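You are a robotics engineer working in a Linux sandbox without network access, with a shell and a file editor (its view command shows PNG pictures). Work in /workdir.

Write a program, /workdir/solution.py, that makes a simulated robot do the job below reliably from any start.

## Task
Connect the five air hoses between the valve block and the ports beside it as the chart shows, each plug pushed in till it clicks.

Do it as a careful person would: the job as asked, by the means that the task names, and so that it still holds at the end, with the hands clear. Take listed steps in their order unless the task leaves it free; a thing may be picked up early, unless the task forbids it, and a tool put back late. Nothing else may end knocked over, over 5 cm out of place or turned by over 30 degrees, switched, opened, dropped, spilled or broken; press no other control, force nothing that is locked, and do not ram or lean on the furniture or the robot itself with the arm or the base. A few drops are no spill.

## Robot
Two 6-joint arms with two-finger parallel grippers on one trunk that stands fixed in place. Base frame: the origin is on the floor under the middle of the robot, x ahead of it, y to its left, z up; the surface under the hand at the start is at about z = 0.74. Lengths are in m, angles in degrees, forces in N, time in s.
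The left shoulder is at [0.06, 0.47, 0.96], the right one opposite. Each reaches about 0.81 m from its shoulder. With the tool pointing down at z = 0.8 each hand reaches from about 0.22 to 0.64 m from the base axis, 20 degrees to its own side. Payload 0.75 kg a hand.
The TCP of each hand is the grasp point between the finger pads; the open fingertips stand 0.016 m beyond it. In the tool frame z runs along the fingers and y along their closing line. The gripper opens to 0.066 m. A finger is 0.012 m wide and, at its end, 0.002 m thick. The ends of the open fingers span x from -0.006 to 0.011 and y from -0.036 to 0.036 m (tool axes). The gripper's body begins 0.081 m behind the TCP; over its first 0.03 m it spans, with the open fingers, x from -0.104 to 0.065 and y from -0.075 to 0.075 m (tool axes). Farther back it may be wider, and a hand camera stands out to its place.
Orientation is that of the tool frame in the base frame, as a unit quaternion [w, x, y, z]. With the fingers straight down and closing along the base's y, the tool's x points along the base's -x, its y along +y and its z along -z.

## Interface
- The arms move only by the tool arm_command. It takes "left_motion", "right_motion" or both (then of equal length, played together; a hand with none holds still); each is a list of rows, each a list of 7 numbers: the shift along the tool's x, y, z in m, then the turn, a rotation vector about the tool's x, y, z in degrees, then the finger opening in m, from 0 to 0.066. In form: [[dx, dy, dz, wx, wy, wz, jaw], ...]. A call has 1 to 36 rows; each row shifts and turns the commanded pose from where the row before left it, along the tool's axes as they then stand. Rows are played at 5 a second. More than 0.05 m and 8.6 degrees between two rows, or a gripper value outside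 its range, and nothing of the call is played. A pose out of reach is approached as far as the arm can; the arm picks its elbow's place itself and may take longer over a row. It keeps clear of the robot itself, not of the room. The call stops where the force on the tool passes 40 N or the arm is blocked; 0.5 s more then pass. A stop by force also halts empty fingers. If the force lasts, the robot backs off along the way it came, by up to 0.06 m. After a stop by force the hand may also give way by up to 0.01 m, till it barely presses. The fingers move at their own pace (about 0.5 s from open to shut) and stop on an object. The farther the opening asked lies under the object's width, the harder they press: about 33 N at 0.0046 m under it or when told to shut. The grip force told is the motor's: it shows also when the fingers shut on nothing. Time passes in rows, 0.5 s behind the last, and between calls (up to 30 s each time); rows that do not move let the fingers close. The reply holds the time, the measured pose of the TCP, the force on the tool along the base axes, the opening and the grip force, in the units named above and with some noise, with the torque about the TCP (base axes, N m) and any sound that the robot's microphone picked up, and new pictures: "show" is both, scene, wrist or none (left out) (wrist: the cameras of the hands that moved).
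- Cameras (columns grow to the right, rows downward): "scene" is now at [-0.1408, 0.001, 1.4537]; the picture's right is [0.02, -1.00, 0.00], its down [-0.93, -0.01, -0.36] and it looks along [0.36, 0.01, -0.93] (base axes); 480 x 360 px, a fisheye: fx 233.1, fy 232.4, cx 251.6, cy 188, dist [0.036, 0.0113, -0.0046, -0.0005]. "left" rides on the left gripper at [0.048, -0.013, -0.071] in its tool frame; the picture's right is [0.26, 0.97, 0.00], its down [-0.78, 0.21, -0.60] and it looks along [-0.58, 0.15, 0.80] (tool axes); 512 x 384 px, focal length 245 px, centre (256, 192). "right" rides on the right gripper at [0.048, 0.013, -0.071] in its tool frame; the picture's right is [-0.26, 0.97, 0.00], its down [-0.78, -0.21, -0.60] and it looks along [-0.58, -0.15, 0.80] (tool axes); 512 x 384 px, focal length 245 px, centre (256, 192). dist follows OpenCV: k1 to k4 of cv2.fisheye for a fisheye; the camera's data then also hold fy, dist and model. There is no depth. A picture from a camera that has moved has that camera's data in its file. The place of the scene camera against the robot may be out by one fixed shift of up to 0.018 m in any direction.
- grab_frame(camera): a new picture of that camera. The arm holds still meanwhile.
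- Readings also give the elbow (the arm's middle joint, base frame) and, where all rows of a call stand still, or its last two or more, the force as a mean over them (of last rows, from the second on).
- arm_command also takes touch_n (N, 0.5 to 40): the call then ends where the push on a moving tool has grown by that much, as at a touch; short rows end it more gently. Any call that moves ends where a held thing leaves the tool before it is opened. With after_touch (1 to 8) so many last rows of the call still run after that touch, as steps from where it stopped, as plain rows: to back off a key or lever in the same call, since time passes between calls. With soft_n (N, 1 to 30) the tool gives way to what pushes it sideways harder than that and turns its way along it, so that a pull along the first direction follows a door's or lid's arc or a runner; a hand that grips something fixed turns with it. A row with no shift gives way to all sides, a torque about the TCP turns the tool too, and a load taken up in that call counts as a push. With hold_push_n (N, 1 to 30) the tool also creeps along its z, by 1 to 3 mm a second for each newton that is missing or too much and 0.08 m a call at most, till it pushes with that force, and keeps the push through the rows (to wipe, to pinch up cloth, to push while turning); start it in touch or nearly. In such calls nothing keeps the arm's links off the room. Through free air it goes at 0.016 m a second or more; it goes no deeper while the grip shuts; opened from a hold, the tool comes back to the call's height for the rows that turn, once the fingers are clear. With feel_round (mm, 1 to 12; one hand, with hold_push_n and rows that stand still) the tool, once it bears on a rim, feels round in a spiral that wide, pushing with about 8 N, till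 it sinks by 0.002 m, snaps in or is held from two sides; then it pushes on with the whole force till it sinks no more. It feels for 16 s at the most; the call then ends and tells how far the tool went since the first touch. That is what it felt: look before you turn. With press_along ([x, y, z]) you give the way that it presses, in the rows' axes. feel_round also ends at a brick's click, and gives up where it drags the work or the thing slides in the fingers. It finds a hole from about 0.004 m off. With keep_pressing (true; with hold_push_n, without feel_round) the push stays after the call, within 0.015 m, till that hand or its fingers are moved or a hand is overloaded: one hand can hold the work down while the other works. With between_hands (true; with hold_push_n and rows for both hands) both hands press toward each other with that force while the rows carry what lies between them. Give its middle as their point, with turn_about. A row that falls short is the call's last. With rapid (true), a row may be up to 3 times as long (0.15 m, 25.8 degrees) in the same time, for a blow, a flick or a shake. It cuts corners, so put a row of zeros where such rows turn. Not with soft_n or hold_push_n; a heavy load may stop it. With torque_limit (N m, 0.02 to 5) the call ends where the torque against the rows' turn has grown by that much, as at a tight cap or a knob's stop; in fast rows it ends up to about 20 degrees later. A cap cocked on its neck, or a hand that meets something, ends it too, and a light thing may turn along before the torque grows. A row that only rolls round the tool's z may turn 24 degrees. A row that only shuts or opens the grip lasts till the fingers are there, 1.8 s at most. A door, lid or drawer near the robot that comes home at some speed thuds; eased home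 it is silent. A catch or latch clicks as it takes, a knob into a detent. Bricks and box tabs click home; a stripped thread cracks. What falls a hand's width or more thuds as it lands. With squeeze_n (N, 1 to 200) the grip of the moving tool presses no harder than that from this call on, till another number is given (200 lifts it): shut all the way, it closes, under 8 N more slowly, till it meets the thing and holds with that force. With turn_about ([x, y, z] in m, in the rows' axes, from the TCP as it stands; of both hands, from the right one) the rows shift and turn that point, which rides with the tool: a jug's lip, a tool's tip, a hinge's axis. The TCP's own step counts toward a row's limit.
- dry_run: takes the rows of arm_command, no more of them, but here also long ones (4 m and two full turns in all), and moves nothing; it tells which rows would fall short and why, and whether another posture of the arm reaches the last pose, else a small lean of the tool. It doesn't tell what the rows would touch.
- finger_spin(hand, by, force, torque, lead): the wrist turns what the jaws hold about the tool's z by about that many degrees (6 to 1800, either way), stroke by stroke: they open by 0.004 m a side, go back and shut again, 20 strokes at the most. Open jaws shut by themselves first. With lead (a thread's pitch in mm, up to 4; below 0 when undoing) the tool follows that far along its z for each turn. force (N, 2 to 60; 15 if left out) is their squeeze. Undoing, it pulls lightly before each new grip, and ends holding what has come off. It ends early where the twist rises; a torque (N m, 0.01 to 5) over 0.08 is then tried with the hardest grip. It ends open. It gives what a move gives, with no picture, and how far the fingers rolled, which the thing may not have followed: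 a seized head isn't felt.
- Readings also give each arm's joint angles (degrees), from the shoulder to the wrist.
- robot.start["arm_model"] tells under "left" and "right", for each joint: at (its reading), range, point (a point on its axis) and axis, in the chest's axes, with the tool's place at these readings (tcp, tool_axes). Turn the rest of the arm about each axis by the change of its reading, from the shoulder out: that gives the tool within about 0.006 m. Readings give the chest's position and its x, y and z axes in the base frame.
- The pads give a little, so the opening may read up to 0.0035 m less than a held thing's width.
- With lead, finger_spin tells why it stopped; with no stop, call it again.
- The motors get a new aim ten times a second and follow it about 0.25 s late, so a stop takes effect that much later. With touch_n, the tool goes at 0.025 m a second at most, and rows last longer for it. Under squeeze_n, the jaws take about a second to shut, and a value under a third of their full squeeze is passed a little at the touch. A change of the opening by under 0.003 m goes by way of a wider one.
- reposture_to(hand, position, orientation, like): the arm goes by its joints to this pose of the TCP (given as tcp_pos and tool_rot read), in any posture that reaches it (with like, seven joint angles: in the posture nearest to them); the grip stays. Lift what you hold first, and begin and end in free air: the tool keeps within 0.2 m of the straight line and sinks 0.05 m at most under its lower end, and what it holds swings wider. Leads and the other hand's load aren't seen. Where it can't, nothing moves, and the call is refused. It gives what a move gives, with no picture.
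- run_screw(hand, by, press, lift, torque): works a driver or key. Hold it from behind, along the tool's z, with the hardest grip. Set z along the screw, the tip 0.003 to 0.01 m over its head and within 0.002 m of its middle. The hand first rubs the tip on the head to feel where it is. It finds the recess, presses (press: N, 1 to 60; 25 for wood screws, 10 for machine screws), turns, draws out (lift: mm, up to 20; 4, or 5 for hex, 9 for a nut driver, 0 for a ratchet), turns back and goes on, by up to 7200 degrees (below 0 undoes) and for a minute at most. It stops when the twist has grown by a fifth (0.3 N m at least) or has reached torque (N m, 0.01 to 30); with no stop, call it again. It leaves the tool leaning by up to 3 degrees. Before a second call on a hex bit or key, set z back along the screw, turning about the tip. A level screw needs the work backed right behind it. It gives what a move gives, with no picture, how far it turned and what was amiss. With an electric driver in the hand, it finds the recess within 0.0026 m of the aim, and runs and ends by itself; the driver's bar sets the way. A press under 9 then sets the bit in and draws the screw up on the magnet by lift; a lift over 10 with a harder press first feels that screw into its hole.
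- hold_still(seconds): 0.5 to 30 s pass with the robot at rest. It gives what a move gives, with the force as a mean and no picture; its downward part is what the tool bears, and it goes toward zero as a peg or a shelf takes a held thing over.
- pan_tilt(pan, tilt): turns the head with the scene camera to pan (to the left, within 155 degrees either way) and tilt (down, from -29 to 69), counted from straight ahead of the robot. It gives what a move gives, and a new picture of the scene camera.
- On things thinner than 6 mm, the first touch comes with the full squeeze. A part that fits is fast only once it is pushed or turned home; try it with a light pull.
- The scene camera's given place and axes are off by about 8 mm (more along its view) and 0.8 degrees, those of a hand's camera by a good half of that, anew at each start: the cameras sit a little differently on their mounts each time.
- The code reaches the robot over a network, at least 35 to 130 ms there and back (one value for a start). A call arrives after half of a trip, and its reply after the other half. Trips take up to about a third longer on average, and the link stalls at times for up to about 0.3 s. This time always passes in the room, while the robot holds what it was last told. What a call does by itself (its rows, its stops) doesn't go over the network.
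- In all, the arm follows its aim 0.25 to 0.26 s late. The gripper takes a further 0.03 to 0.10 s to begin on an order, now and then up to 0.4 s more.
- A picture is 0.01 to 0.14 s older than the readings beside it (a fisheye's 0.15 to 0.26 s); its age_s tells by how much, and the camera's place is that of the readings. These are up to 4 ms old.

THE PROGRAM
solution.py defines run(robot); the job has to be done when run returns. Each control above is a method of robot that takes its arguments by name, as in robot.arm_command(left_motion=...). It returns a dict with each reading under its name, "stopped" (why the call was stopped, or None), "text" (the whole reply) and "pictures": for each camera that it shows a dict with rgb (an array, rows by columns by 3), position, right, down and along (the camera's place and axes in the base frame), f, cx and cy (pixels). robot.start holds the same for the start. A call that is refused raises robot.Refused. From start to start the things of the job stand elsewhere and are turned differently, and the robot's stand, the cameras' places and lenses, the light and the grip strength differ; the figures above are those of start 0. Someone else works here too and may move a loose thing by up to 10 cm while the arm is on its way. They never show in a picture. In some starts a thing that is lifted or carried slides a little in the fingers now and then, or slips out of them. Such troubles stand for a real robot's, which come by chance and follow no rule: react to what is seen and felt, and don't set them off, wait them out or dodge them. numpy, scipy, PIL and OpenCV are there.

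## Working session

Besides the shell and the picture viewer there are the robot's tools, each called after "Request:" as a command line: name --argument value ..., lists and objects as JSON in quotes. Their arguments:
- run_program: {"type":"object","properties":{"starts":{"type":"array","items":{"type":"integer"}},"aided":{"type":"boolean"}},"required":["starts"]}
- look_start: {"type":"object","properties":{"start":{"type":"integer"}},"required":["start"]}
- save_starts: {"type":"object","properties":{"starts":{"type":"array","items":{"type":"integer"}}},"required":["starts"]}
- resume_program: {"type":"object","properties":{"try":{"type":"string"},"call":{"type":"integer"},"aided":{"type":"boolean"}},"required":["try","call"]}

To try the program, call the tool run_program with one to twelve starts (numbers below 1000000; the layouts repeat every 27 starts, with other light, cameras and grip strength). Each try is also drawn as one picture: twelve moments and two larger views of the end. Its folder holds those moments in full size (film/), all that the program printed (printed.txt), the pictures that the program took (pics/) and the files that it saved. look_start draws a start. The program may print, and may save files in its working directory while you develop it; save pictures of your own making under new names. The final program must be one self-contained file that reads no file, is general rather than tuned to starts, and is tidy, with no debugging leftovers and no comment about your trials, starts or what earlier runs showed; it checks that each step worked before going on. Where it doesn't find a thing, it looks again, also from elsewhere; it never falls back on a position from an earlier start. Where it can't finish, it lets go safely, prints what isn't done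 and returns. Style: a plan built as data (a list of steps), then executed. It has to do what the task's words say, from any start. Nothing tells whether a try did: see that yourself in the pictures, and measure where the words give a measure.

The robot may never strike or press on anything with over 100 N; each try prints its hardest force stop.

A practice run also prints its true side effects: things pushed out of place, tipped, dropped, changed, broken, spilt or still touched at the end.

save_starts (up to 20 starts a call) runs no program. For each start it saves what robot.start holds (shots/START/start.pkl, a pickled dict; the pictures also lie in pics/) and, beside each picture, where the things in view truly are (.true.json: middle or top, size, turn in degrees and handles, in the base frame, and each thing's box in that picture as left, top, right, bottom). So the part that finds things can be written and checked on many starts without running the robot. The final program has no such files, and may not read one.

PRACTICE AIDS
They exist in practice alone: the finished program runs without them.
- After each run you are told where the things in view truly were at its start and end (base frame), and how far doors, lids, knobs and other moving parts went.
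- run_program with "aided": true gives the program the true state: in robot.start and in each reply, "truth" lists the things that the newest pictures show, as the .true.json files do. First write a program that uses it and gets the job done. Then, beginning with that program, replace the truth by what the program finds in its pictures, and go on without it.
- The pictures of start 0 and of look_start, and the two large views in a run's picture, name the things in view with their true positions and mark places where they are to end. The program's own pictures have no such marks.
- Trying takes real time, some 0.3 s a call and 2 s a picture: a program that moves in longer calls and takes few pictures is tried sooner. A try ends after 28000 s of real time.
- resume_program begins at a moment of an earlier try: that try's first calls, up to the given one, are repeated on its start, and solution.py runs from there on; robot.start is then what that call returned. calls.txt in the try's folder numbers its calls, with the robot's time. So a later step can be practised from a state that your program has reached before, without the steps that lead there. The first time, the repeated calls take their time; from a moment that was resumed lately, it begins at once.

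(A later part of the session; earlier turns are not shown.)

```bash
cd /workdir && cat src/h_cell.py
```

```text
# ---------------------------------------------------------------- the bench

# Looks at the ports for calibration: (y aimed at, yaw, pitch, lean, distance), for the left hand.
CALIBRATION_LOOKS = [(0.06, -5, 35, -15, 0.19), (0.10, 35, 20, 0, 0.22), (0.14, 25, 8, 15, 0.22),
                     (0.16, -5, 15, -18, 0.20), (0.12, -40, 25, 0, 0.22), (0.02, -35, 5, 12, 0.22),
                     (0.08, 0, 25, 0, 0.16)]
# Places from which the table is searched, in the frame of the ports.
STATIONS = [(-0.20, y, 0.17) for y in (0.31, 0.155, 0.0, -0.16, -0.32)]
MORE_STATIONS = [(x, y, height) for x, height in ((-0.13, 0.12), (-0.25, 0.13))
                 for y in (0.38, 0.24, 0.08, -0.08, -0.24, -0.39)]
TRAVEL_HEIGHT = TABLE + 0.17
CELL = 0.004


class Bench:
    """What is known of the ports and the hoses, and the looking that finds it out."""

    def __init__(self, robot):
        self.hands = [Hand(robot, "left"), Hand(robot, "right")]
        self.panel, self.sightings = None, []
        self.taken = {}
        self.last_seen = {colour: [] for colour in TINTS}
        self.phantoms = {colour: [] for colour in TINTS}
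        x, y = np.mgrid[-0.3:0.0:CELL, -0.47:0.41:CELL]
        self.cells = np.dstack([x, y, 0 * x + 0.004 - PORT_HEIGHT])
        self.cover = {colour: np.zeros(x.shape, bool) for colour in TINTS}

    @property
    def table(self):
        return self.panel.p[2] - PORT_HEIGHT

    def boxes(self):
        return FIXTURE + [seated_box(port) for port in self.taken]

    def clearance(self, tool, opening):
        return clearance(self.panel.inv() * tool, opening, self.boxes())

    def travel(self, hand, pose, up=Z, **options):
        """Takes an empty hand to a pose over everything on the table, with the other hand out of the way."""
        for other in self.hands:
            if other is not hand:
                self.park(other)
        return self.fly(hand, pose, up, **options)

    def fly(self, hand, pose, up=Z, **options):
        away = unit(Z - hand.pose.R[:, 2] * [2, 2, 1])
        if self.panel and self.clearance(hand.pose, WIDE) < 0.004:
            hand.go(hand.pose.shifted(away * 0.03 - X * 0.025), pace=0.5)
        if hand.jaw < WIDE and hand.pose.p[2] < TRAVEL_HEIGHT - 0.03:
            hand.grip(WIDE)
        via = [end.p + way * max(0, TRAVEL_HEIGHT - end.p[2]) / way[2] for end, way in ((hand.pose, away), (pose, up))]
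        return hand.go(pose, via, **options)

    def park(self, hand):
        if np.linalg.norm(hand.pose.p - hand.rest.p) > 0.06:
            self.fly(hand, hand.rest, jaw=WIDE)

    def find_panel(self):
        """Finds the row of ports roughly with each hand's camera, from as many places as it takes."""
        for hand in sorted(self.hands, key=lambda hand: -hand.pose.p[1] * hand.side):
            pose = Pose(hand.rest.p + [0.03, -0.03 * hand.side, 0], attitude(-20 * hand.side, 20))
            hand.finger_views = [hand.go(pose, jaw=jaw, look=True) for jaw in (WIDE, 0.04, 0.018)]
            find_mount(hand, hand.finger_views)
        for hand in self.hands:
            self.first_sighting(hand)

    def first_sighting(self, hand):
        for x, y in ((0.37, 0.08), (0.35, 0.2), (0.41, 0.0), (0.31, 0.12), (0.44, 0.14), (0.34, -0.06)):
            pose = Pose([x, y * hand.side, TABLE + 0.14], attitude(-10 * hand.side, 40))
            view = self.travel(hand, pose, jaw=WIDE, look=True)
            for ahead in (0.15, 0.20, 0.11, 0.26):
                expected = Pose([x + ahead, 0, TABLE + PORT_HEIGHT])
                seen = search_panel(view, expected, [0.04, 0.12, 0.012, 4, 4, 5], Pose(view.tool.p))
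                if seen:
                    self.sightings.append((hand, view.q, seen.inv() * view.tool))
                    self.panel = fit_faults(self.hands, self.sightings, self.panel or Pose(seen.p))
                    return
        raise Stuck(f"the {hand.name} camera did not find the ports")

    def calibrate(self, name):
        """Learns the lens, the camera's seat and the arm's faults from several looks at the ports."""
        hand, looks = next(hand for hand in self.hands if hand.name == name), []
        for y, yaw, pitch, lean, distance in CALIBRATION_LOOKS:
            R = self.panel.R @ attitude(yaw * hand.side, pitch, lean * hand.side)
            back = R @ (unit([-0.36, 0, 0.93]) * distance + hand.mount.p * [1, 0, 1])
            poses = (Pose(self.panel(Y * (y + more) * hand.side) - back, R) for more in np.arange(0, 0.2, 0.03))
            pose = next((pose for pose in poses if hand.ease(pose) > 4), None)
            if pose is None:
                continue
            view = hand.go(pose, look=True) if looks else self.travel(hand, pose, jaw=WIDE, look=True)
            seen = search_panel(view, self.panel, [0.015] * 3 + [4] * 3, Pose(view.tool.p))
            if seen:
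                looks.append((view, view.pose.inv() * seen))
                self.sightings.append((hand, view.q, seen.inv() * view.tool))
                self.panel = fit_faults(self.hands, self.sightings, self.panel)
        if len(looks) < 2:
            raise Stuck(f"the {hand.name} camera saw the ports too seldom")
        spread = [0.02] * 3 + [5] * 3
        for view, seen in looks:
            fit_outline(view, panel_outline(), view.pose * seen, spread + [0.04], pivot=view.pose, reaches=(3, 3, 2))
        hand.focal = np.median([view.focal for view, _ in looks], 0)
        find_mount(hand, hand.finger_views)
        self.sightings = [sighting for sighting in self.sightings if sighting[0] is not hand]
        for view, seen in looks:
            hand.place(view)
            seen = fit_outline(view, panel_outline(), view.pose * seen, spread, pivot=view.pose, reaches=(7, 5, 3, 2))[0]
            self.sightings.append((hand, view.q, seen.inv() * view.tool))
        self.panel = fit_faults(self.hands, self.sightings, self.panel)

    def table_masks(self, view):
        """Hides the fixture and the seated plugs in a view, and sorts the rest by colour."""
        if view.masks is None:
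            shares = lattice((0.5, 0.25), (0.5, 0.05), (0.5, 0.25)) + 0.5
            for low, high in self.boxes():
                low = np.add(low, X * 0.004)
                hide(view, self.panel, low + (high - low) * shares, 1)
            view.masks = colour_masks(view)
        return view.masks

    def look_down(self, station):
        """Looks at the table from above, and notes where hoses cover it."""
        place = self.panel(station)
        hand = self.hands[int(place[1] < 0)]
        view = self.travel(hand, Pose(place, attitude(-10 * hand.side)), jaw=WIDE, look=True)
        masks = self.table_masks(view)
        pixels = view.project(self.panel(self.cells))
        seen = view.shows(pixels) & (np.abs(self.cells[..., 1] - station[1]) < 0.25)
        for colour, mask in masks.items():
            self.cover[colour][seen] = view.read(pixels, cv2.blur(mask, (3, 3)))[seen] > 0.3
        return view

    def search_from(self, station, colours):
        """The plugs that are seen from a station, as (colour, quality, pose)."""
        view = self.look_down(station)
        window = self.panel * Pose([-0.135, np.clip(station[1], -0.27, 0.27), PLUG_RADIUS - PORT_HEIGHT])
        return [(colour, *found) for colour in colours
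                for found in find_plugs(view, view.masks[colour], colour, window, (0.195, 0.21))]

    def loose_count(self, colour):
        return 2 - list(self.taken.values()).count(colour)

    def survey(self, colours):
        """Searches the table till the loose plugs of these colours are seen; first where they last were."""
        hints = [self.panel.inv()(plug.p)[1] for colour in colours for plug in self.last_seen[colour]]
        first = sorted(STATIONS, key=lambda station: min([abs(station[1] - y) > 0.085 for y in hints], default=0))
        found = {colour: [] for colour in colours}
        for count, station in enumerate(first + MORE_STATIONS, 1):
            for colour, quality, plug in self.search_from(station, colours):
                quality -= 0.1 * sum(np.linalg.norm(place - plug.p) < 0.015 for place in self.phantoms[colour])
                rivals = [fit for fit in found[colour] if np.linalg.norm(fit[1].p - plug.p) < 0.015]
                others = [fit for fit in found[colour] if fit not in rivals]
                found[colour] = sorted(others + [max(rivals + [(quality, plug)], key=lambda fit: fit[0])], key=lambda fit: -fit[0])
            sure = 0.72 if count < len(STATIONS) else 0.62
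            if all(sum(quality > sure for quality, _ in found[colour]) >= self.loose_count(colour) for colour in colours):
                break
        for colour in colours:
            self.last_seen[colour] = [plug for _, plug in found[colour][:self.loose_count(colour)]]
        return {colour: self.last_seen[colour] for colour in colours}

    def spot_plug(self, view, colour, expected):
        """The plug of this colour near the expected pose in a close view, on the table or raised on hoses."""
        mask, found = self.table_masks(view)[colour], []
        for height in (0, 0.012, 0.026, 0.042):
            window = Pose([*expected.p[:2], self.table + PLUG_RADIUS + height])
            found += [(quality - height - np.linalg.norm(plug.p - expected.p), plug)
                      for quality, plug in find_plugs(view, mask, colour, window, (0.07, 0.07), height > 0)]
            if any(quality > 0.8 for quality, _ in found):
                break
        if not found:
            self.phantoms[colour].append(expected.p)
            raise Stuck(f"the {colour} plug is no longer where it was seen")
        return max(found, key=lambda fit: fit[0])[1]

    def hose_near(self, view, colour, place, within):
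        window = Pose([*place[:2], self.table + 2 * HOSE_RADIUS])
        return find_hose(view, self.table_masks(view), colour, window, (within, within))

    def spot_hose(self, view, colour, expected):
        """The piece of this hose that lies nearest to the expected pose in a close view."""
        pieces = [piece for _, piece in self.hose_near(view, colour, expected.p, 0.05)]
        if not pieces:
            raise Stuck(f"the {colour} hose is no longer where it was seen")
        piece = min(pieces, key=lambda piece: np.linalg.norm(piece.p - expected.p))
        along = np.clip(piece.inv()(expected.p)[0], -0.008, 0.008)
        return piece * Pose(X * along, turn(Z * 180 * (piece.R[:, 0] @ expected.R[:, 0] < 0)))

    def plug_in_port(self, view, colour, port):
        """The row of ports in a view, and how far the plug of this colour stands out of its port; or None."""
        panel = track_panel(view, self.panel, 0.005, [0.002] * 3 + [0.5] * 3, self.taken)[0]
        home, mask, fits = panel * Pose(port_place(port) - X * BODY[-1, 0]), colour_masks(view)[colour], []
        for out in (0, 0.003, 0.006, 0.009):
            plug, met = fit_outline(view, plug_outline(colour), home * Pose(X * -out),
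                                    [0.002, 0.001, 0.001, 12, 2, 2], reaches=(5, 3, 2))
            if met > 0.3 and body_share(view, mask, plug) > 0.2:
                fits.append((met - 8 * out, -home.inv()(plug.p)[0]))
        return (panel, max(fits)[1]) if fits else None
```

```bash
cd /workdir && head -c 29000 src/i_job.py
```

```text
# ---------------------------------------------------------------- the job

# Plugs that lie nearer than this to the faces would end up under the connected ones.
FRONT_ZONE = 0.07
CARRY_HEIGHT = TABLE + 0.072
# The way to a port: (gap before it, height over it) of the plug's tip at each look.
APPROACH = [(0.055, 0.033), (0.025, 0.008), (0.012, 0.001)]
# Where the left camera sees a plug's tip that is in line with its port; the right one sees the mirror image.
TIP_BIAS = np.array([0, -0.0004, 0.0007])
# How deep the tip of a plug goes into its port, and by how much it may be seen short of that.
HOME_DEPTH, HOME_PLAY = 0.013, 0.0014
HOVER_JAW = 0.036


class Job(Bench):
    """The handling of the plugs."""

    def __init__(self, robot):
        super().__init__(robot)
        self.troubles = (Stuck, robot.Refused)
        self.holder, self.held, self.handled = None, None, False
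        self.misses, self.drags, self.chance = 0, 0, np.random.default_rng(0)

    def mating(self, panel, port, held, roll, gap, rise=0.0):
        """The tool's pose that holds the plug's tip `gap` before a port."""
        return panel * Pose(port_place(port) - TIP + [-gap, 0, rise], turn(X * roll)) * held.inv()

    def best_roll(self, hand, port, held):
        """The cost and the roll of the easiest way to push a plug, held so, into a port."""
        options = []
        for roll in (0, -10, 10, -20, 20, -30, 30):
            home, before = (self.mating(self.panel, port, held, roll, *at) for at in ((-HOME_DEPTH, 0), APPROACH[0]))
            ease, room = min(hand.ease(home), hand.ease(before) + 3), self.clearance(home, 0.024)
            if ease > 0 and room > 0:
                options.append((0.03 * abs(roll) + 0.3 * max(0, 7 - ease) + 300 * max(0, 0.004 - room), roll))
        return min(options, default=(np.inf, 0))

    def twists_hose(self, grasp, port, side):
        """Whether the wrist would have to turn the plug the wrong way round to face the port."""
        hand, roll = grasp.hand, self.best_roll(grasp.hand, port, grasp.held)[1]
        goal = self.mating(self.panel, port, grasp.held, roll, *APPROACH[0])
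        path = np.linspace(hand.joints_for(goal), hand.joints_for(grasp.shut), 10)
        noses = np.array([(hand.pose_at(q) * grasp.held).R[:, 0] for q in path])
        heading = np.unwrap([heading_of(nose) for nose in noses], period=360)[-1]
        return not -100 < heading * side < 260 or np.abs(noses[:, 2]).max() > 0.7

    def grasps(self, thing, radius=PLUG_RADIUS, goal=None, like=None):
        """Ways to take a thing as (cost, fit for the goal, grasp), the best first.

        A goal is a port with the side on which the hose is to leave it. With `like`, only ways near that grasp."""
        styles, leans = product(self.hands, (0, 180), (22, 32, 42, 10, 0, -12)), np.arange(-32, 33, 8)
        if like:
            styles, leans = [(like.hand, like.flip, like.pitch)], like.lean + np.arange(-8, 9, 4)
        elif radius == HOSE_RADIUS:
            styles = product(self.hands, (0, 180), (0, 18, -12))
        options = []
        for hand, flip, pitch in styles:
            onward = np.inf
            if goal and not flip and pitch > 15:
                onward = self.best_roll(hand, goal[0], Pose(SEAT, attitude(0, pitch).T))[0]
            for lean, play in product(leans, (0.013, 0.007)):
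                grasp = Grasp(hand, thing, radius, self.table, flip, pitch, lean, play)
                room = min(self.clearance(grasp.open, grasp.jaw), self.clearance(grasp.above, HOVER_JAW) * 3 - 0.012)
                if room < -0.008 and not like:
                    continue
                ease = min(hand.ease(grasp.open), hand.ease(grasp.above) + 2) + (3 if like else 0)
                cost = 0.06 * abs(lean) + 0.02 * abs(pitch - (22 if onward < np.inf else 5)) + flip / 360
                cost += 130 * (0.013 - play) + 0.25 * max(0, 7 - ease) + 400 * (max(0, 0.004 - room) + max(0, -room))
                if ease > 0:
                    options.append([cost + (min(onward, 4) if goal else 0), onward < np.inf, grasp])
        for option in sorted(options, key=lambda option: option[0]):
            if option[1]:
                if not self.twists_hose(option[2], *goal):
                    break
                option[:2] = option[0] + 4, False
        return sorted(options, key=lambda option: option[0])

    def choose(self, options):
        """The cheapest of (cost, ...); after misses, one of the nearly cheapest, so that the next try differs."""
        if not options:
            raise Stuck("no hand can get at the plug")
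        return min(options, key=lambda option: option[0] + min(self.misses, 3) * self.chance.random())[1:]

    def hover(self, colour, thing, radius, goal=None):
        """Brings a hand over a plug or a piece of hose, till a close look finds it where it was expected."""
        spot = self.spot_plug if radius == PLUG_RADIUS else self.spot_hose
        for _ in range(3):
            fit, grasp = self.choose(self.grasps(thing, radius, goal))
            view = self.travel(grasp.hand, grasp.above, grasp.up, jaw=HOVER_JAW, look=True)
            before, thing = thing, spot(view, colour, thing)
            if np.linalg.norm(thing.p - before.p) < 0.015 and thing.R[:, 0] @ before.R[:, 0] > 0.95:
                return view, thing, fit, self.choose(self.grasps(thing, radius, like=grasp))[1]
        raise Stuck(f"the {colour} hose was not seen twice in the same place")

    def close_on(self, grasp, held):
        """Lowers the open fingers round a thing, shuts them and lifts it. Returns the view from there."""
        hand, width = grasp.hand, 2 * grasp.radius
        above = grasp.open.shifted(grasp.up * (width + 0.004))
        hand.go(above, jaw=grasp.jaw, pace=0.3)
        hand.settle(above, grasp.play / 5, grasp.up)
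        hand.go(grasp.open, pace=0.07, touch=15)
        if (hand.pose.p - grasp.open.p) @ grasp.up > 0.008:
            raise Stuck("something is in the fingers' way")
        hand.go(grasp.shut.shifted(grasp.up * -0.001), jaw=width + 0.003, free=False)
        self.holder, self.held = hand, held
        hand.grip(0 if grasp.radius == PLUG_RADIUS else width - 0.003)
        if not 0.55 * width < hand.opening < width + 0.0025:
            raise Stuck("the fingers did not close on the thing alone")
        cramped = self.clearance(grasp.shut, width) < 0.02
        view = hand.go(hand.pose.shifted(Z * 0.018 - X * 0.03 if cramped else grasp.up * 0.025), pace=0.3, look=True)
        self.check_grip()
        return view

    def pick(self, colour, plug, goal=None):
        """Lifts a plug, and tells whether it is held well enough for the goal.

        One that lies under a hose or against a block, or has been missed twice, is taken by its own hose."""
        if self.drags >= self.misses // 2 and self.grasps(plug):
            view, plug, fit, grasp = self.hover(colour, plug, PLUG_RADIUS, goal)
            room = self.clearance(grasp.open, grasp.jaw)
            hemmed_in = room < 0 or abs(grasp.lean) > 25 or crowding(view, view.masks, colour, plug) > 0.11
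            if room > -0.003 and self.drags >= self.misses // 2 + 2 * hemmed_in:
                held, met = track_held(self.close_on(grasp, grasp.held), colour, grasp.held, 0.008)
                if met > 0.4:
                    self.held = held
                return fit and met > 0.4 and self.holds_well(goal[0])
        self.pick_by_hose(colour, plug)
        return False

    def pick_by_hose(self, colour, plug):
        """Lifts a plug by the nearest piece of its hose that lies free."""
        self.drags += 1
        plug = Pose([*plug.p[:2], self.table + PLUG_RADIUS], turn(Z * heading_of(plug.R[:, 0])))
        behind = plug(X * -0.04)
        x, y, _ = self.panel.inv()(behind - Y * 0.02 * np.sign(behind[1]))
        view = self.look_down((np.clip(x - 0.08, -0.25, -0.12), y, 0.12))
        pieces, options = self.hose_near(view, colour, behind, 0.12), []
        for crowded, piece in sorted(pieces, key=lambda item: np.linalg.norm(item[1].p - behind))[:8]:
            alone = sum(np.linalg.norm(piece.p - other.p) < 0.025 for _, other in pieces) < 2
            cost = 30 * np.linalg.norm(piece.p - behind) + 25 * crowded + alone
            if np.linalg.norm(piece.p - plug.p) > 0.03:
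                options += [(cost + more, piece) for more, _, _ in self.grasps(piece, HOSE_RADIUS)[:1]]
        grasp = self.hover(colour, *self.choose(options), HOSE_RADIUS)[-1]
        self.close_on(grasp, grasp.shut.inv() * plug)

    def check_grip(self):
        if self.holder.opening < (self.holder.jaw + 0.0004 if self.holder.jaw else 0.011):
            raise Stuck("the fingers lost their hold")

    def holds_well(self, port):
        """Whether the plug sits deep enough between the pads, and so that the hand can bring it home."""
        tip = self.held.inv()(finger_hull(0)[:4].mean(0))
        return tip[2] < -0.002 and abs(tip[0]) < 0.011 and self.best_roll(self.holder, port, self.held)[0] < np.inf

    def carry(self, pose, height, **options):
        """Brings the held plug to a tool pose, at a height and clear of the blocks."""
        hand, via = self.holder, []
        for end in (hand.pose, pose):
            x, y, _ = self.panel.inv()(end.p)
            via.append([*self.panel([min(x, -0.08), y, 0])[:2], max(height, end.p[2])])
        view = hand.go(pose, via, pace=0.6, **options)
        self.check_grip()
        return view

    def free_places(self, colour, plug):
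        """Poses for a plug on the open table, the least crowded and nearest first."""
        here = self.panel.inv() * plug
        covered = np.any([cover for other, cover in self.cover.items() if other != colour], 0)
        space = ndi.distance_transform_edt(~covered) * CELL
        anchors = [port_place(port) - X * 0.06 for port, taken in self.taken.items() if taken == colour]
        heading, options = heading_of(here.R[:, 0]), []
        for x, y, swing in product(np.arange(-0.22, -0.09, 0.012), np.arange(-0.36, 0.34, 0.02), (0, 45, 90)):
            pose = Pose([x, y, PLUG_RADIUS - PORT_HEIGHT], turn(Z * (heading - np.sign(heading) * swing)))
            if swing > abs(heading) or any(np.linalg.norm(pose.p - anchor) > 0.36 for anchor in anchors):
                continue
            index = np.rint((pose(np.outer([-0.025, -0.01, 0.005, 0.02], X)) - self.cells[0, 0]) / CELL).astype(int)
            crowding = np.maximum(0, 0.028 - space[index[:, 0], index[:, 1]]).mean()
            options.append((150 * crowding + 8 * abs(x - here.p[0]) + 15 * abs(y - here.p[1]) + swing / 30, self.panel * pose))
        return [pose for _, pose in sorted(options, key=lambda option: option[0])]

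    def set_down(self, colour, goal=None):
        """Lays the held plug on a free place, from which it can be taken for the goal if there is one."""
        hand, held = self.holder, self.held
        plug, choice, tried = hand.pose * held, None, []
        for place in self.free_places(colour, plug):
            if any(np.linalg.norm(place.p - other.p) < 0.06 and place.R[:, 0] @ other.R[:, 0] > 0.9 for other in tried):
                continue
            tools = [place * Pose(Z * 0.004, turn(X * lean)) * held.inv() for lean in (0, -15, 15)]
            tools = [tool for tool in tools if hand.ease(tool) > 0 and abs(hand.joints_for(tool)[5] - hand.q[5]) < 200]
            if not tools:
                continue
            tried.append(place)
            choice = choice or (place, tools[0])
            if not goal or any(fit and cost < 3 for cost, fit, _ in self.grasps(place, goal=goal)[:1]):
                choice = place, tools[0]
                break
        if choice is None:
            raise Stuck("there is no free place for the plug")
        place, tool = choice
        near = np.linalg.norm(place.p - plug.p) < 0.13 and (hand.jaw or not self.taken)
        self.carry(tool.shifted(Z * 0.02), TABLE + 0.035 if near else CARRY_HEIGHT)
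        hand.go(tool, pace=0.1, touch=10)
        self.last_seen[colour] = self.last_seen[colour] + [place]
        self.release(Z * 0.04)

    def release(self, retreat):
        hand, self.holder, self.handled = self.holder, None, True
        hand.grip(hand.opening + 0.011)
        return hand.go(hand.pose.shifted(retreat), pace=0.4, free=False, look=True)

    def aim_at(self, view, colour, port, panel):
        """Measures anew where the plug sits in the fingers and, past it, where the port is."""
        held, met = track_held(view, colour, self.held, 0.005)
        if met > 0.35:
            self.held = held
        hide(view, view.tool * self.held, lathe(PROFILE, 8))
        for taken in self.taken:
            hide(view, panel * Pose(port_place(taken) - X * BODY[-1, 0]), lathe(PROFILE[:7], 8))
        seen, met = track_panel(view, panel, 0.005, [0.002] * 3 + [0.5] * 3, self.taken)
        return seen.shifted(TIP_BIAS * [1, self.holder.side, 1]) if met > 0.35 else panel

    def tip_at(self, panel, port):
        """Where the held plug's tip is, from the mouth of a port."""
        return (panel.inv() * self.holder.pose * self.held)(TIP) - port_place(port)

    def lean_in(self, panel, port, roll, pushes):
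        """Pushes the held plug along its port with one force after the other."""
        for push in pushes:
            pose = self.mating(panel, port, self.held, roll, -self.tip_at(panel, port)[0])
            self.holder.go(pose, push=panel.R[:, 0] * push, free=False)

    def feed(self, panel, port, roll):
        """Feeds the held plug into a port in short steps. Tells whether it clicked.

        Where it makes no way, the push grows and the tip feels round."""
        hand, inward, stalls = self.holder, panel.R[:, 0], 0
        for _ in range(30):
            tip = self.tip_at(panel, port)
            depth = tip[0] + 0.003
            if tip[0] < -0.002 and np.hypot(*tip[1:]) > 0.0012:
                depth = min(depth, -0.003)
            push = min(2.0 * stalls, 22 if tip[0] > 0.003 else 5)
            nudge = turn(X * 140 * stalls) @ Z * min(0.0005 * stalls, 0.001 if tip[0] > 0.003 else 0.002)
            hand.go(self.mating(panel, port, self.held, roll, -depth).shifted(panel.R @ nudge),
                    push=inward * push, free=depth < -0.001)
            if hand.clicked:
                self.lean_in(panel, port, roll, (max(push + 4, 14), 0))
                return True
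            stalls += tip[0] > -0.002 and self.tip_at(panel, port)[0] < tip[0] + 0.0012
            if stalls > (13 if tip[0] > 0.003 else 7):
                break
        self.lean_in(panel, port, roll, [0])
        return False

    def push_home(self, colour, port):
        """Brings the held plug to a port and pushes it in. Tells whether it clicked; if not, it is still held."""
        hand, panel = self.holder, self.panel
        roll = self.best_roll(hand, port, self.held)[1]

        def before(gap, rise=0.0):
            return self.mating(panel, port, self.held, roll, gap, rise)

        panel = self.aim_at(self.carry(before(*APPROACH[0]), CARRY_HEIGHT, look=True), colour, port, panel)
        for _ in range(4):
            for gap, rise in APPROACH[1:]:
                if not self.holds_well(port):
                    return False
                panel = self.aim_at(hand.go(before(gap, rise), pace=0.3, look=True), colour, port, panel)
            if self.feed(panel, port, roll):
                return True
            for pull in (0, 3, 6, 9, 12):
                if self.tip_at(panel, port)[0] > -0.003:
                    hand.go(before(0.006 - self.tip_at(panel, port)[0]), push=panel.R[:, 0] * -pull, free=False)
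            self.check_grip()
            panel = self.aim_at(hand.go(before(0.012), pace=0.2, look=True), colour, port, panel)
        return False

    def connect_end(self, colour, ports):
        """Takes one loose plug of a hose to its port, or at least to a better place."""
        left, right = sorted(ports, key=lambda port: -port_place(port)[1])
        plugs = sorted(self.survey([colour])[colour], key=lambda plug: -plug.p[1])
        goals = [goal for goal in ((left, 1), (right, -1)) if goal[0] not in self.taken]
        if not plugs:
            raise Stuck(f"no loose {colour} plug is to be seen")
        if len(plugs) == 2:
            # The end goes first that draws the hose out, rather than bunching it up.
            end = int(np.argmax([np.linalg.norm(self.panel(port_place(port)) - other.p)
                                 for (port, _), other in zip(goals, plugs[::-1])]))
            end = (end + int(self.misses // 4)) % 2
            plug, goal = plugs[end], goals[end]
        else:
            plug, hose = plugs[0], self.cells[self.cover[colour]]
            goal = goals[-1 if (hose[:, 1] > self.panel.inv()(plug.p)[1]).sum() > len(hose) / 2 else 0]
        if self.pick(colour, plug, goal) and self.push_home(colour, goal[0]):
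            self.taken[goal[0]], self.misses, self.drags = colour, 0, 0
            self.last_seen[colour].remove(plug)
            if not self.leave_seated(goal[0]):
                self.check_port(goal[0])
        else:
            self.set_down(colour, goal)
            self.misses += 0.5

    def leave_seated(self, port):
        """Lets go of a plug that has been pushed in, and tells whether it is seen to be home."""
        up = (self.holder.pose * self.held).R[:, 2]
        seen = self.plug_in_port(self.release(up * 0.035 - X * 0.012), self.taken[port], port)
        return seen is not None and seen[1] < HOME_PLAY

    def look_at_port(self, port):
        """Looks at a connected port from up to three sides. Tells how far its plug stands out, or None."""
        place, outs = self.panel(port_place(port) + [-0.06, 0, 0.075]), []
        hand = self.hands[int(place[1] < 0)]
        for yaw in (-10, -35, 15):
            pose = Pose(place + Y * -0.001 * yaw * hand.side, attitude(yaw * hand.side, 30))
            if hand.ease(pose) > -4:
                seen = self.plug_in_port(self.travel(hand, pose, jaw=WIDE, look=True), self.taken[port], port)
                outs += [seen[1]] if seen else []
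            if outs and np.mean(outs) < HOME_PLAY - 0.0005:
                break
        return np.median(outs) if outs else None

    def push_again(self, port, out):
        """Takes hold of a plug that has crept out of its port, and pushes it home."""
        holds = [(hand, Pose(SEAT, attitude(0, pitch).T)) for hand, pitch in product(self.hands, (22, 32, 42))]
        options = [(*self.best_roll(hand, port, held), hand, held) for hand, held in holds]
        roll, hand, held = self.choose([option for option in options if option[0] < np.inf])

        def round_plug(panel, gap, lift):
            return self.mating(panel, port, held * Pose(Z * -lift), roll, out - HOME_DEPTH + gap)

        view = self.travel(hand, round_plug(self.panel, 0.012, 0.04), unit(Z - X), jaw=0.029, look=True)
        panel, out = self.plug_in_port(view, self.taken[port], port) or (self.panel, out)
        hand.settle(round_plug(panel, 0.002, 0.02), 0.002, Z)
        hand.go(round_plug(panel, 0.001, 0), pace=0.07, touch=15)
        self.holder, self.held = hand, held
        hand.grip(0)
        if hand.opening > 0.011:
            self.lean_in(panel, port, roll, (4, 8, 12, 16, 0))
        self.leave_seated(port)

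    def check_port(self, port):
        """Sees to it that a connected plug is home. One that has left its port counts as loose again."""
        for tries_left in (2, 1, 0):
            out = self.look_at_port(port)
            if out is None or out < HOME_PLAY or not tries_left:
                break
            self.push_again(port, out)
        if out is None or out > 3 * HOME_PLAY:
            del self.taken[port]

    def let_go(self):
        """Lays down what a hand may still hold, right where it is, and opens."""
        hand = self.holder
        if hand is None:
            return
        if hand.opening > 0.002 and hand.pose.p[2] > TABLE + 0.025:
            back = self.panel.R[:, 0] * min(0, -0.1 - self.panel.inv()(hand.pose.p)[0])
            for shift in (back, Z * (TABLE + 0.022 - hand.pose.p[2])):
                if hand.ease(hand.pose.shifted(shift)) > -8:
                    hand.go(hand.pose.shifted(shift), pace=0.15, touch=12)
        self.release(hand.pose.R[:, 2] * -0.03)

    def attempt(self, action, *arguments):
        """Runs an action; after trouble, leaves the hands empty for the next one."""
        try:
            action(*arguments)
            return True
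        except self.troubles as trouble:
            print(f"  trouble: {trouble}")
            self.misses += 1
            if action != self.let_go:
                self.attempt(self.let_go)
            return False

    def draw_back(self, colour, plug):
        self.pick(colour, plug)
        self.set_down(colour)
        self.misses, self.drags = 0, 0

    def clear_front(self):
        """Draws the plugs that lie close before the blocks out onto the open table."""
        for _ in range(5):
            near = [(colour, plug) for colour, plugs in self.survey(list(TINTS)).items() for plug in plugs
                    if self.panel.inv()(plug.p)[0] > -FRONT_ZONE]
            if not near:
                return
            for colour, plug in sorted(near, key=lambda item: item[1].p[0]):
                self.attempt(self.draw_back, colour, plug)
        raise Stuck("a plug may still lie close before the blocks")

    def connect(self, colour, *ports):
        self.misses, self.drags = 0, 0
        for _ in range(14):
            if self.loose_count(colour):
                self.attempt(self.connect_end, colour, ports)
        if self.loose_count(colour):
            raise Stuck(f"the {colour} hose is not connected")

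    def check_ports(self):
        """Looks at every connected port, unless no hose has been handled since this was last done."""
        if self.handled:
            self.handled = False
            for port in PORT_NAMES:
                if port in self.taken:
                    self.attempt(self.check_port, port)

    def withdraw(self):
        self.let_go()
        for hand in self.hands:
            self.park(hand)


# ---------------------------------------------------------------- the plan

CHART = [("white", "1", "SUCK"), ("blue", "2", "FOLD"), ("red", "3", "BACK"), ("yellow", "4", "EJECT"), ("green", "5", "BLOW")]


def build_plan():
    """Steps as (action, arguments, whether the rest depends on it)."""
    round_of_work = [("connect", line, False) for line in CHART] + [("check_ports", (), False)]
    return [("find_panel", (), True), ("calibrate", ("right",), True), ("calibrate", ("left",), True),
            ("clear_front", (), False), *round_of_work * 3]


def run(robot):
    job = Job(robot)
    for action, arguments, essential in build_plan():
        if not job.attempt(getattr(job, action), *arguments) and essential:
            break
    job.attempt(job.withdraw)
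    for colour, *ports in CHART:
        missing = [port for port in ports if job.taken.get(port) != colour]
        print(f"{colour} hose: " + (f"NOT connected to port {' and '.join(missing)}" if missing else "connected"))
```

```bash
cd /workdir && cat dbg.py mk.sh summ.sh brief.sh ed.py util.py t_v.py t_sheet.py fake.py; ls runs | tail -30; ls
```

```text
# ======== development harness
import pickle, contextlib, time, traceback, sys
np.set_printoptions(precision=4, suppress=True, linewidth=170)
class Tap:
    def __init__(s, robot):
        s.r, s.start, s.Refused, s.log, s.truth = robot, robot.start, robot.Refused, [], []
    def __getattr__(s, n):
        def f(**k):
            try: rep = getattr(s.r, n)(**k)
            except s.Refused as e:
                say('! refused', n, e); raise
            s.log.append((n, k, rep))
            if rep.get('truth'): s.truth = rep['truth']
            if rep.get('stopped') or rep.get('heard') not in (None, 'snap'): say('!', rep.get('heard'), (rep.get('stopped') or '')[11:70], rep.get('stops so far', ''))
            return rep
        return f
VIEWS = []; FEED = []; FP = []; DEPTH = [0]
def say(*a): print('%4d' % len(TAP.log), '  ' * DEPTH[0], *a)
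def mm(v): return (np.array(v)*1000).round(1)
def keep(tag, v, **k):
    c = lambda x: ('Pose', x.p, x.R) if isinstance(x, Pose) else x
    VIEWS.append(dict(tag=tag, call=len(TAP.log), pose=c(v.pose), tool=c(v.tool), focal=v.focal, opening=v.opening, q=v.q, **{a: c(b) for a, b in k.items()}))
def short(x):
    if isinstance(x, Pose):
        e = JOB.panel.inv() * x if JOB.panel else x
        return '<%.0f %.0f %.1f h%.0f t%.0f>' % (*(e.p * 1000 + [0, 0, 45]), heading_of(e.R[:, 0]), np.degrees(e.R[2, 0]))
    if isinstance(x, Grasp): return f'G({x.hand.name[0]} f{x.flip} p{x.pitch} l{x.lean} j{x.jaw*1000:.0f} room{JOB.clearance(x.open,x.jaw)*1000:.0f} ease{x.hand.ease(x.open):.0f})'
    if isinstance(x, Hand): return x.name
    if isinstance(x, View): return ''
    if isinstance(x, (list, tuple)): return '(' + ' '.join(short(y) for y in x) + ')'
    if isinstance(x, dict): return ' '.join(f'{k}:{short(y)}' for k, y in x.items())
    if isinstance(x, (float, np.floating)): return '%.3g' % x
    return str(x)
def truly(colour, p):
    T = [t for t in TAP.truth if t['name'] == colour + ' hose plug']
    if not T: return ''
    t = min(T, key=lambda t: np.linalg.norm(t['centre'] - p.p))
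    return f"err{mm(p([.002,0,0]) - t['centre'])} {(heading_of(p.R[:,0]) - t['yaw']) % 180 - 90:.0f} tilt{t.get('tilt')}"
def wrap(cls, name, enter=False, after=None):
    f = getattr(cls, name)
    def g(s, *a, **k):
        if enter: say(name, short(a)); DEPTH[0] += 1
        try: r = f(s, *a, **k)
        except Stuck:
            if name == 'spot_plug': keep('nospot', a[0], colour=a[1], plug=a[2], panel=s.panel, taken=dict(s.taken))
            raise
        finally: DEPTH[0] -= enter
        x = after(s, r, *a, **k) if after else short(r)
        if x and x != 'None': say(name, '->', x)
        return r
    setattr(cls, name, g)
def hooks():
    init = Job.__init__
    def i2(s, r):
        global JOB
        JOB = s; init(s, r)
    Job.__init__ = i2
    view = Hand.view
    def v2(s):
        global LAST
        LAST = view(s); return LAST
    Hand.view = v2
    G = globals(); MET = {}
    for n in ('track_held', 'track_panel'):
        def t(*a, f=G[n], n=n, **k):
            r = f(*a, **k); MET[n] = round(r[1], 2); return r
        G[n] = t
    def cal(s, r, name):
        h = s.hands[name == 'right']; e = [h.pose_at(q).gap_to(s.panel*t)*[1000,1000,1000,1,1,1] for g, q, t in s.sightings if g is h]
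        return f'{name} n{len(e)} panel {s.panel.p} {turn_of(s.panel.R)[2]:.1f} f{h.focal[0]:.1f} mount{mm(h.mount.p)} faults{h.faults[:7].round(1)} max{np.abs(e).max(0).round(1)}'
    def sf(s, r, st, colours):
        keep('survey', LAST, panel=s.panel, station=st, taken=dict(s.taken), found=[(c, q, p.p, p.R) for c, q, p in r])
        return short(st[:2]) + ' ' + ' '.join(f'{c[0]}{q:.2f}{short(p)}' for c, q, p in r)
    def spot(s, r, v, c, ex):
        keep('spot', v, colour=c, plug=r, panel=s.panel, taken=dict(s.taken)); return short(r) + f' crowd{crowding(v, v.masks, c, r):.2f} ' + truly(c, r)
    def heldtxt(s): return f"held{mm(s.held.p)} p{np.degrees(np.arcsin(s.held.R[2,0])):.0f} met{MET.get('track_held')} open{s.holder.opening}"
    def pick(s, r, c, *a):
        keep('held', LAST, colour=c, plug=LAST.tool * s.held); return f'{r} {heldtxt(s)} {truly(c, LAST.tool * s.held)}'
    def aim(s, r, v, c, port, panel):
        keep('aim', v, colour=c, plug=v.tool * s.held, panel=r, port=port, taken=dict(s.taken))
        return f"tip{mm((r.inv() * v.tool * s.held)(TIP) - port_place(port))} d{mm(r(port_place(port)) - panel(port_place(port)))} met{MET['track_panel']} {heldtxt(s)}"
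    def feed(s, r, panel, port, roll):
        t = ' '.join(FEED); FEED.clear(); FP.clear(); return f'{r} {t}'
    f0 = Job.feed
    def f1(s, *a):
        FP[:] = a[:2]; return f0(s, *a)
    Job.feed = f1
    def seated(s, r, v, c, port): keep('seated', v, colour=c, port=port, panel=s.panel, taken=dict(s.taken), ok=r and r[1]); return f'{port} {r and mm(r[1])} ' + str([t['centre'][0] for t in TAP.truth if t['name'] == c + ' hose plug' and abs(t['centre'][1] + .02 - port_place(port)[1]) < .13 and t['centre'][2] > .775]) if not r or r[1] > .001 else ''
    def go(s, r, pose, *a, **k):
        e = s.pose.gap_to(pose)
        if FP:
            FEED.append('%.1f,%.1f,%.1f' % tuple(JOB.tip_at(*FP) * 1000) + ('P%.0f' % np.linalg.norm(s.push) if s.push.any() else '') + '*' * s.clicked); return
        if (k.get('touch') and (r or np.linalg.norm(e[:3]) > .003)) or np.linalg.norm(e[:3]) > .007 or np.linalg.norm(e[3:]) > 4:
            return f"{r if k.get('touch') else ''} off{mm(-e[:3])} {np.linalg.norm(e[3:]):.0f} F{s.force} open{s.opening}" + (f' q{s.q.round()} want{s.joints_for(pose).round()}' if np.linalg.norm(e[:3]) > .012 else '')
    wrap(Job, 'calibrate', after=cal); wrap(Job, 'search_from', after=sf); wrap(Job, 'spot_plug', after=spot); wrap(Job, 'spot_hose', after=lambda s, r, v, c, e: keep('hose', v, colour=c, plug=r, panel=s.panel, taken=dict(s.taken)) or short(r)); wrap(Job, 'choose'); wrap(Job, 'close_on', after=lambda s, r, g, h: g.radius < .005 and f'open{g.hand.opening}')
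    wrap(Job, 'pick', True, pick); wrap(Job, 'aim_at', after=aim); wrap(Job, 'feed', after=feed); wrap(Job, 'plug_in_port', after=seated); wrap(Hand, 'go', after=go)
    wrap(Job, 'set_down', True, lambda s, r, c, *a: short(s.last_seen[c][-1])); wrap(Job, 'push_home', True); wrap(Job, 'let_go', True); wrap(Job, 'check_ports', True)
    for n in ('pick_by_hose', 'push_again', 'read_chart'):
        if hasattr(Job, n): wrap(Job, n, True)
main = run
def run(robot):
    global TAP
    TAP = Tap(robot); hooks(); t0 = time.time()
    try:
        with open('out.txt', 'w', buffering=1) as f, contextlib.redirect_stdout(f):
            main(TAP); print('real', round(time.time() - t0), 'cpu', round(time.process_time()))
    finally:
        pickle.dump(VIEWS, open('views.pkl', 'wb'))
        pickle.dump([('start', {}, robot.start)] + TAP.log, open('log.pkl', 'wb'))
cd /workdir; cat src/*.py dbg.py > solution.py; python -m py_compile solution.py
for d in "$@"; do f=$d/out.txt; echo "== ${d#runs/} pick $(grep -c ' pick (' $f) hose $(grep -c 'pick_by_hose (' $f) down $(grep -c 'set_down (' $f) feed $(grep -c 'feed -> T' $f)+$(grep -c 'feed -> F' $f) again $(grep -c 'push_again (' $f) $(tail -1 $f | cut -c1-40)"; grep -E "NOT|Error" $f; grep trouble $f | cut -c11-90 | sed 's/ in row [0-9]* ([a-z]* hand)//' | sort | uniq -c; done
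# brief.sh dir from to
awk -v a=$2 -v b=$3 '{ if ($1+0>0) c=$1+0; if (c>=a && c<=b) print }' runs/$1/out.txt | grep -vE "${4:-search_from|aim_at}" | grep -vE "let_go \(\)|push_home ->|trouble: the (left|right) arm" | sed 's/  */ /g; s/ open0.015[23]//; s/choose_grasp -> //; s/row [0-9]* ([a-z]* hand): //' | cut -c1-${5:-125}
def sub(p,*pairs):
    p='/workdir/'+p; s=open(p).read()
    for a,b in zip(pairs[::2],pairs[1::2]):
        assert s.count(a)==1,(p,s.count(a),a)
        s=s.replace(a,b)
    open(p,'w').write(s)
def between(p,a,b,new):
    p='/workdir/'+p; s=open(p).read(); assert s.count(a)==1,(p,s.count(a),a); i=s.index(a); j=s.index(b,i+1) if b else len(s)
    open(p,'w').write(s[:i]+new+s[j:])
import numpy as np, cv2, pickle, glob
from scipy.spatial.transform import Rotation as Rot
np.set_printoptions(precision=4, suppress=True, linewidth=160)
def axes(p): return np.array([p['right'],p['down'],p['along']])
def proj(p,X):
    c=(np.asarray(X)-p['position'])@axes(p).T
    if 'dist' in p:
        r=np.hypot(c[...,0],c[...,1])+1e-12; th=np.arctan2(r,c[...,2]); k=p['dist']
        td=th*(1+k[0]*th**2+k[1]*th**4+k[2]*th**6+k[3]*th**8)
        return np.stack([p['cx']+p['f']*td*c[...,0]/r,p['cy']+p['fy']*td*c[...,1]/r],-1)
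    z=np.maximum(c[...,2],1e-4)
    return np.stack([p['cx']+p['f']*c[...,0]/z,p['cy']+p['f']*c[...,1]/z],-1)
def ray(p,u):
    d=np.array([(u[0]-p['cx'])/p['f'],(u[1]-p['cy'])/p['f'],1])@axes(p); return d/np.linalg.norm(d)
def ortho(p,x0,x1,y0,y1,z,res):
    xs=np.arange(x1,x0,-res); ys=np.arange(y1,y0,-res)
    X=np.stack([*np.meshgrid(xs,ys,indexing='ij'),np.full((len(xs),len(ys)),z)],-1)
    u=proj(p,X).astype(np.float32)
    return cv2.remap(p['rgb'],u[...,0],u[...,1],cv2.INTER_CUBIC)
def grid(ims,cols):
    ims=list(ims)
    while len(ims)%cols: ims.append(ims[0]*0)
    return np.vstack([np.hstack(ims[i:i+cols]) for i in range(0,len(ims),cols)])
def wr(n,im): cv2.imwrite(f'/workdir/v/{n}.png',np.ascontiguousarray(im[...,::-1]) if im.ndim==3 else im)
def load(d): return pickle.load(open(f'/workdir/runs/{d}/log.pkl','rb'))
def txt(im,t,p=(4,14),c=(255,255,0),s=0.5):
    im=np.ascontiguousarray(im); cv2.putText(im,str(t),p,0,s,c,1,cv2.LINE_AA); return im
from lib import *
def views(d,tags=None):
    out=[]; L=load(d)
    for r in pickle.load(open(f'/workdir/runs/{d}/views.pkl','rb')):
        if tags and r['tag'] not in tags: continue
        i=r['call']
        while not L[i][2].get('pictures'): i-=1
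        name=[k for k in L[i][2]['pictures'] if k!='scene'][0]
        v=View(L[i][2]['pictures'][name]); v.hand=name; v.truth=L[i][2].get('truth'); v.run=d
        for k,x in r.items():
            setattr(v,k,Pose(x[1],x[2]) if isinstance(x,tuple) and len(x)==3 and isinstance(x[0],str) and x[0]=='Pose' else x)
        v.hidden=cv2.dilate(finger_mask(v,v.tool,v.opening),np.ones((5,5),np.uint8))
        out.append(v)
    return out
def show_plug(v,plug,colour,r=90,sc=1.7,held=False,label=''):
    P=plug_outline(colour,held)(v,plug)[0]
    return txt(draw(v,[(plug(P),(255,0,255))],around(v,plug.p,r),sc),label)
from util import *
import sys
d=sys.argv[1]; L=load(d); ims=[]
for a in sys.argv[2:]:
    lo,hi=map(int,a.split('-')) if '-' in a else (int(a),int(a))
    while lo==hi and not L[lo][2].get('pictures'): lo=hi=lo-1
    for i in range(lo,hi+1):
        for k,p in (L[i][2].get('pictures') or {}).items():
            im=(255*(p['rgb']/255.)**.7).astype(np.uint8)[::-1,::-1]
            ims.append(txt(cv2.resize(im,(320,240),interpolation=cv2.INTER_AREA),f'{i} {k[0]}'))
wr('a',grid(ims,4))
# kinematic stand-in for smoke tests of the planners
import runpy,pickle,time,numpy as np
G=runpy.run_path('/workdir/solution.py'); globals().update({k:v for k,v in G.items() if k[0]!='_'})
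class R: start=pickle.load(open('/workdir/shots/4/start.pkl','rb')); Refused=KeyError
job=Job(R); G['short'].__globals__['JOB']=job
if __name__=='__main__':
  for off in ((0,0),(.05,-.15),(0,.1)):
    job.panel=Pose([.511+off[0],-.02+off[1],.785]); print(off)
    for port in (): print('  ',port,[[short(job.best_roll(h,port,Pose(SEAT,attitude(0,p).T))) for p in (22,32,42)] for h in job.hands])
    for x,y,hd,goal in ((-.015,.08,82,('1',1)),(-.013,.31,90,None),(-.02,-.1,-90,None),(-.24,.3,90,('4',1)),(-.1,-.15,-90,('2',-1)),(-.12,-.35,-90,('SUCK',-1))):
        t=time.time(); o=job.grasps(job.panel*Pose([x,y,-.037],turn(Z*hd)),goal=goal); print('  ',x,y,goal,short(o[:1]),short(job.grasps(job.panel*Pose([x,y-.04,-.039],turn(Z*hd)),.003)[:1]),round(time.time()-t,1))
006_start0
007_start1
007_start4
007_start5
008_start4
009_start4
010_start4
011_start4
012_start0
012_start4
013_start0
014_start1
014_start2
014_start3
014_start5
014_start6
014_start8
015_start5
016_start5
017_start8
018_start3
018_start4
019_start1
019_start11
019_start17
019_start18
019_start22
019_start7
019_start8
019_start9
__pycache__
base.py
brief.sh
cal.pkl
dbg.py
e1.py
e2.py
e3.py
e4.py
ed.py
ends.py
exp1.py
exp2.py
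exp3.py
exp4.py
exp_base.py
expc.py
fake.py
holes0.py
lay.pkl
lib.py
mk.sh
model.py
mont.py
off.pkl
old_track.py
pics
replay.py
runs
shots
show.py
solution.py
src
src_014b
start0
summ.sh
t_a.py
t_cal.py
t_cal2.py
t_coil.py
t_col.py
t_crowd.py
t_det.py
t_drag.py
t_fin.py
t_fr.py
t_held.py
t_hose.py
t_k.py
t_k2.py
t_kin.py
t_lag.py
t_lay.py
t_ns.py
t_pan.py
t_pan2.py
t_plug.py
t_seat.py
t_sheet.py
t_spot.py
t_trap.py
t_v.py
util.py
v
```

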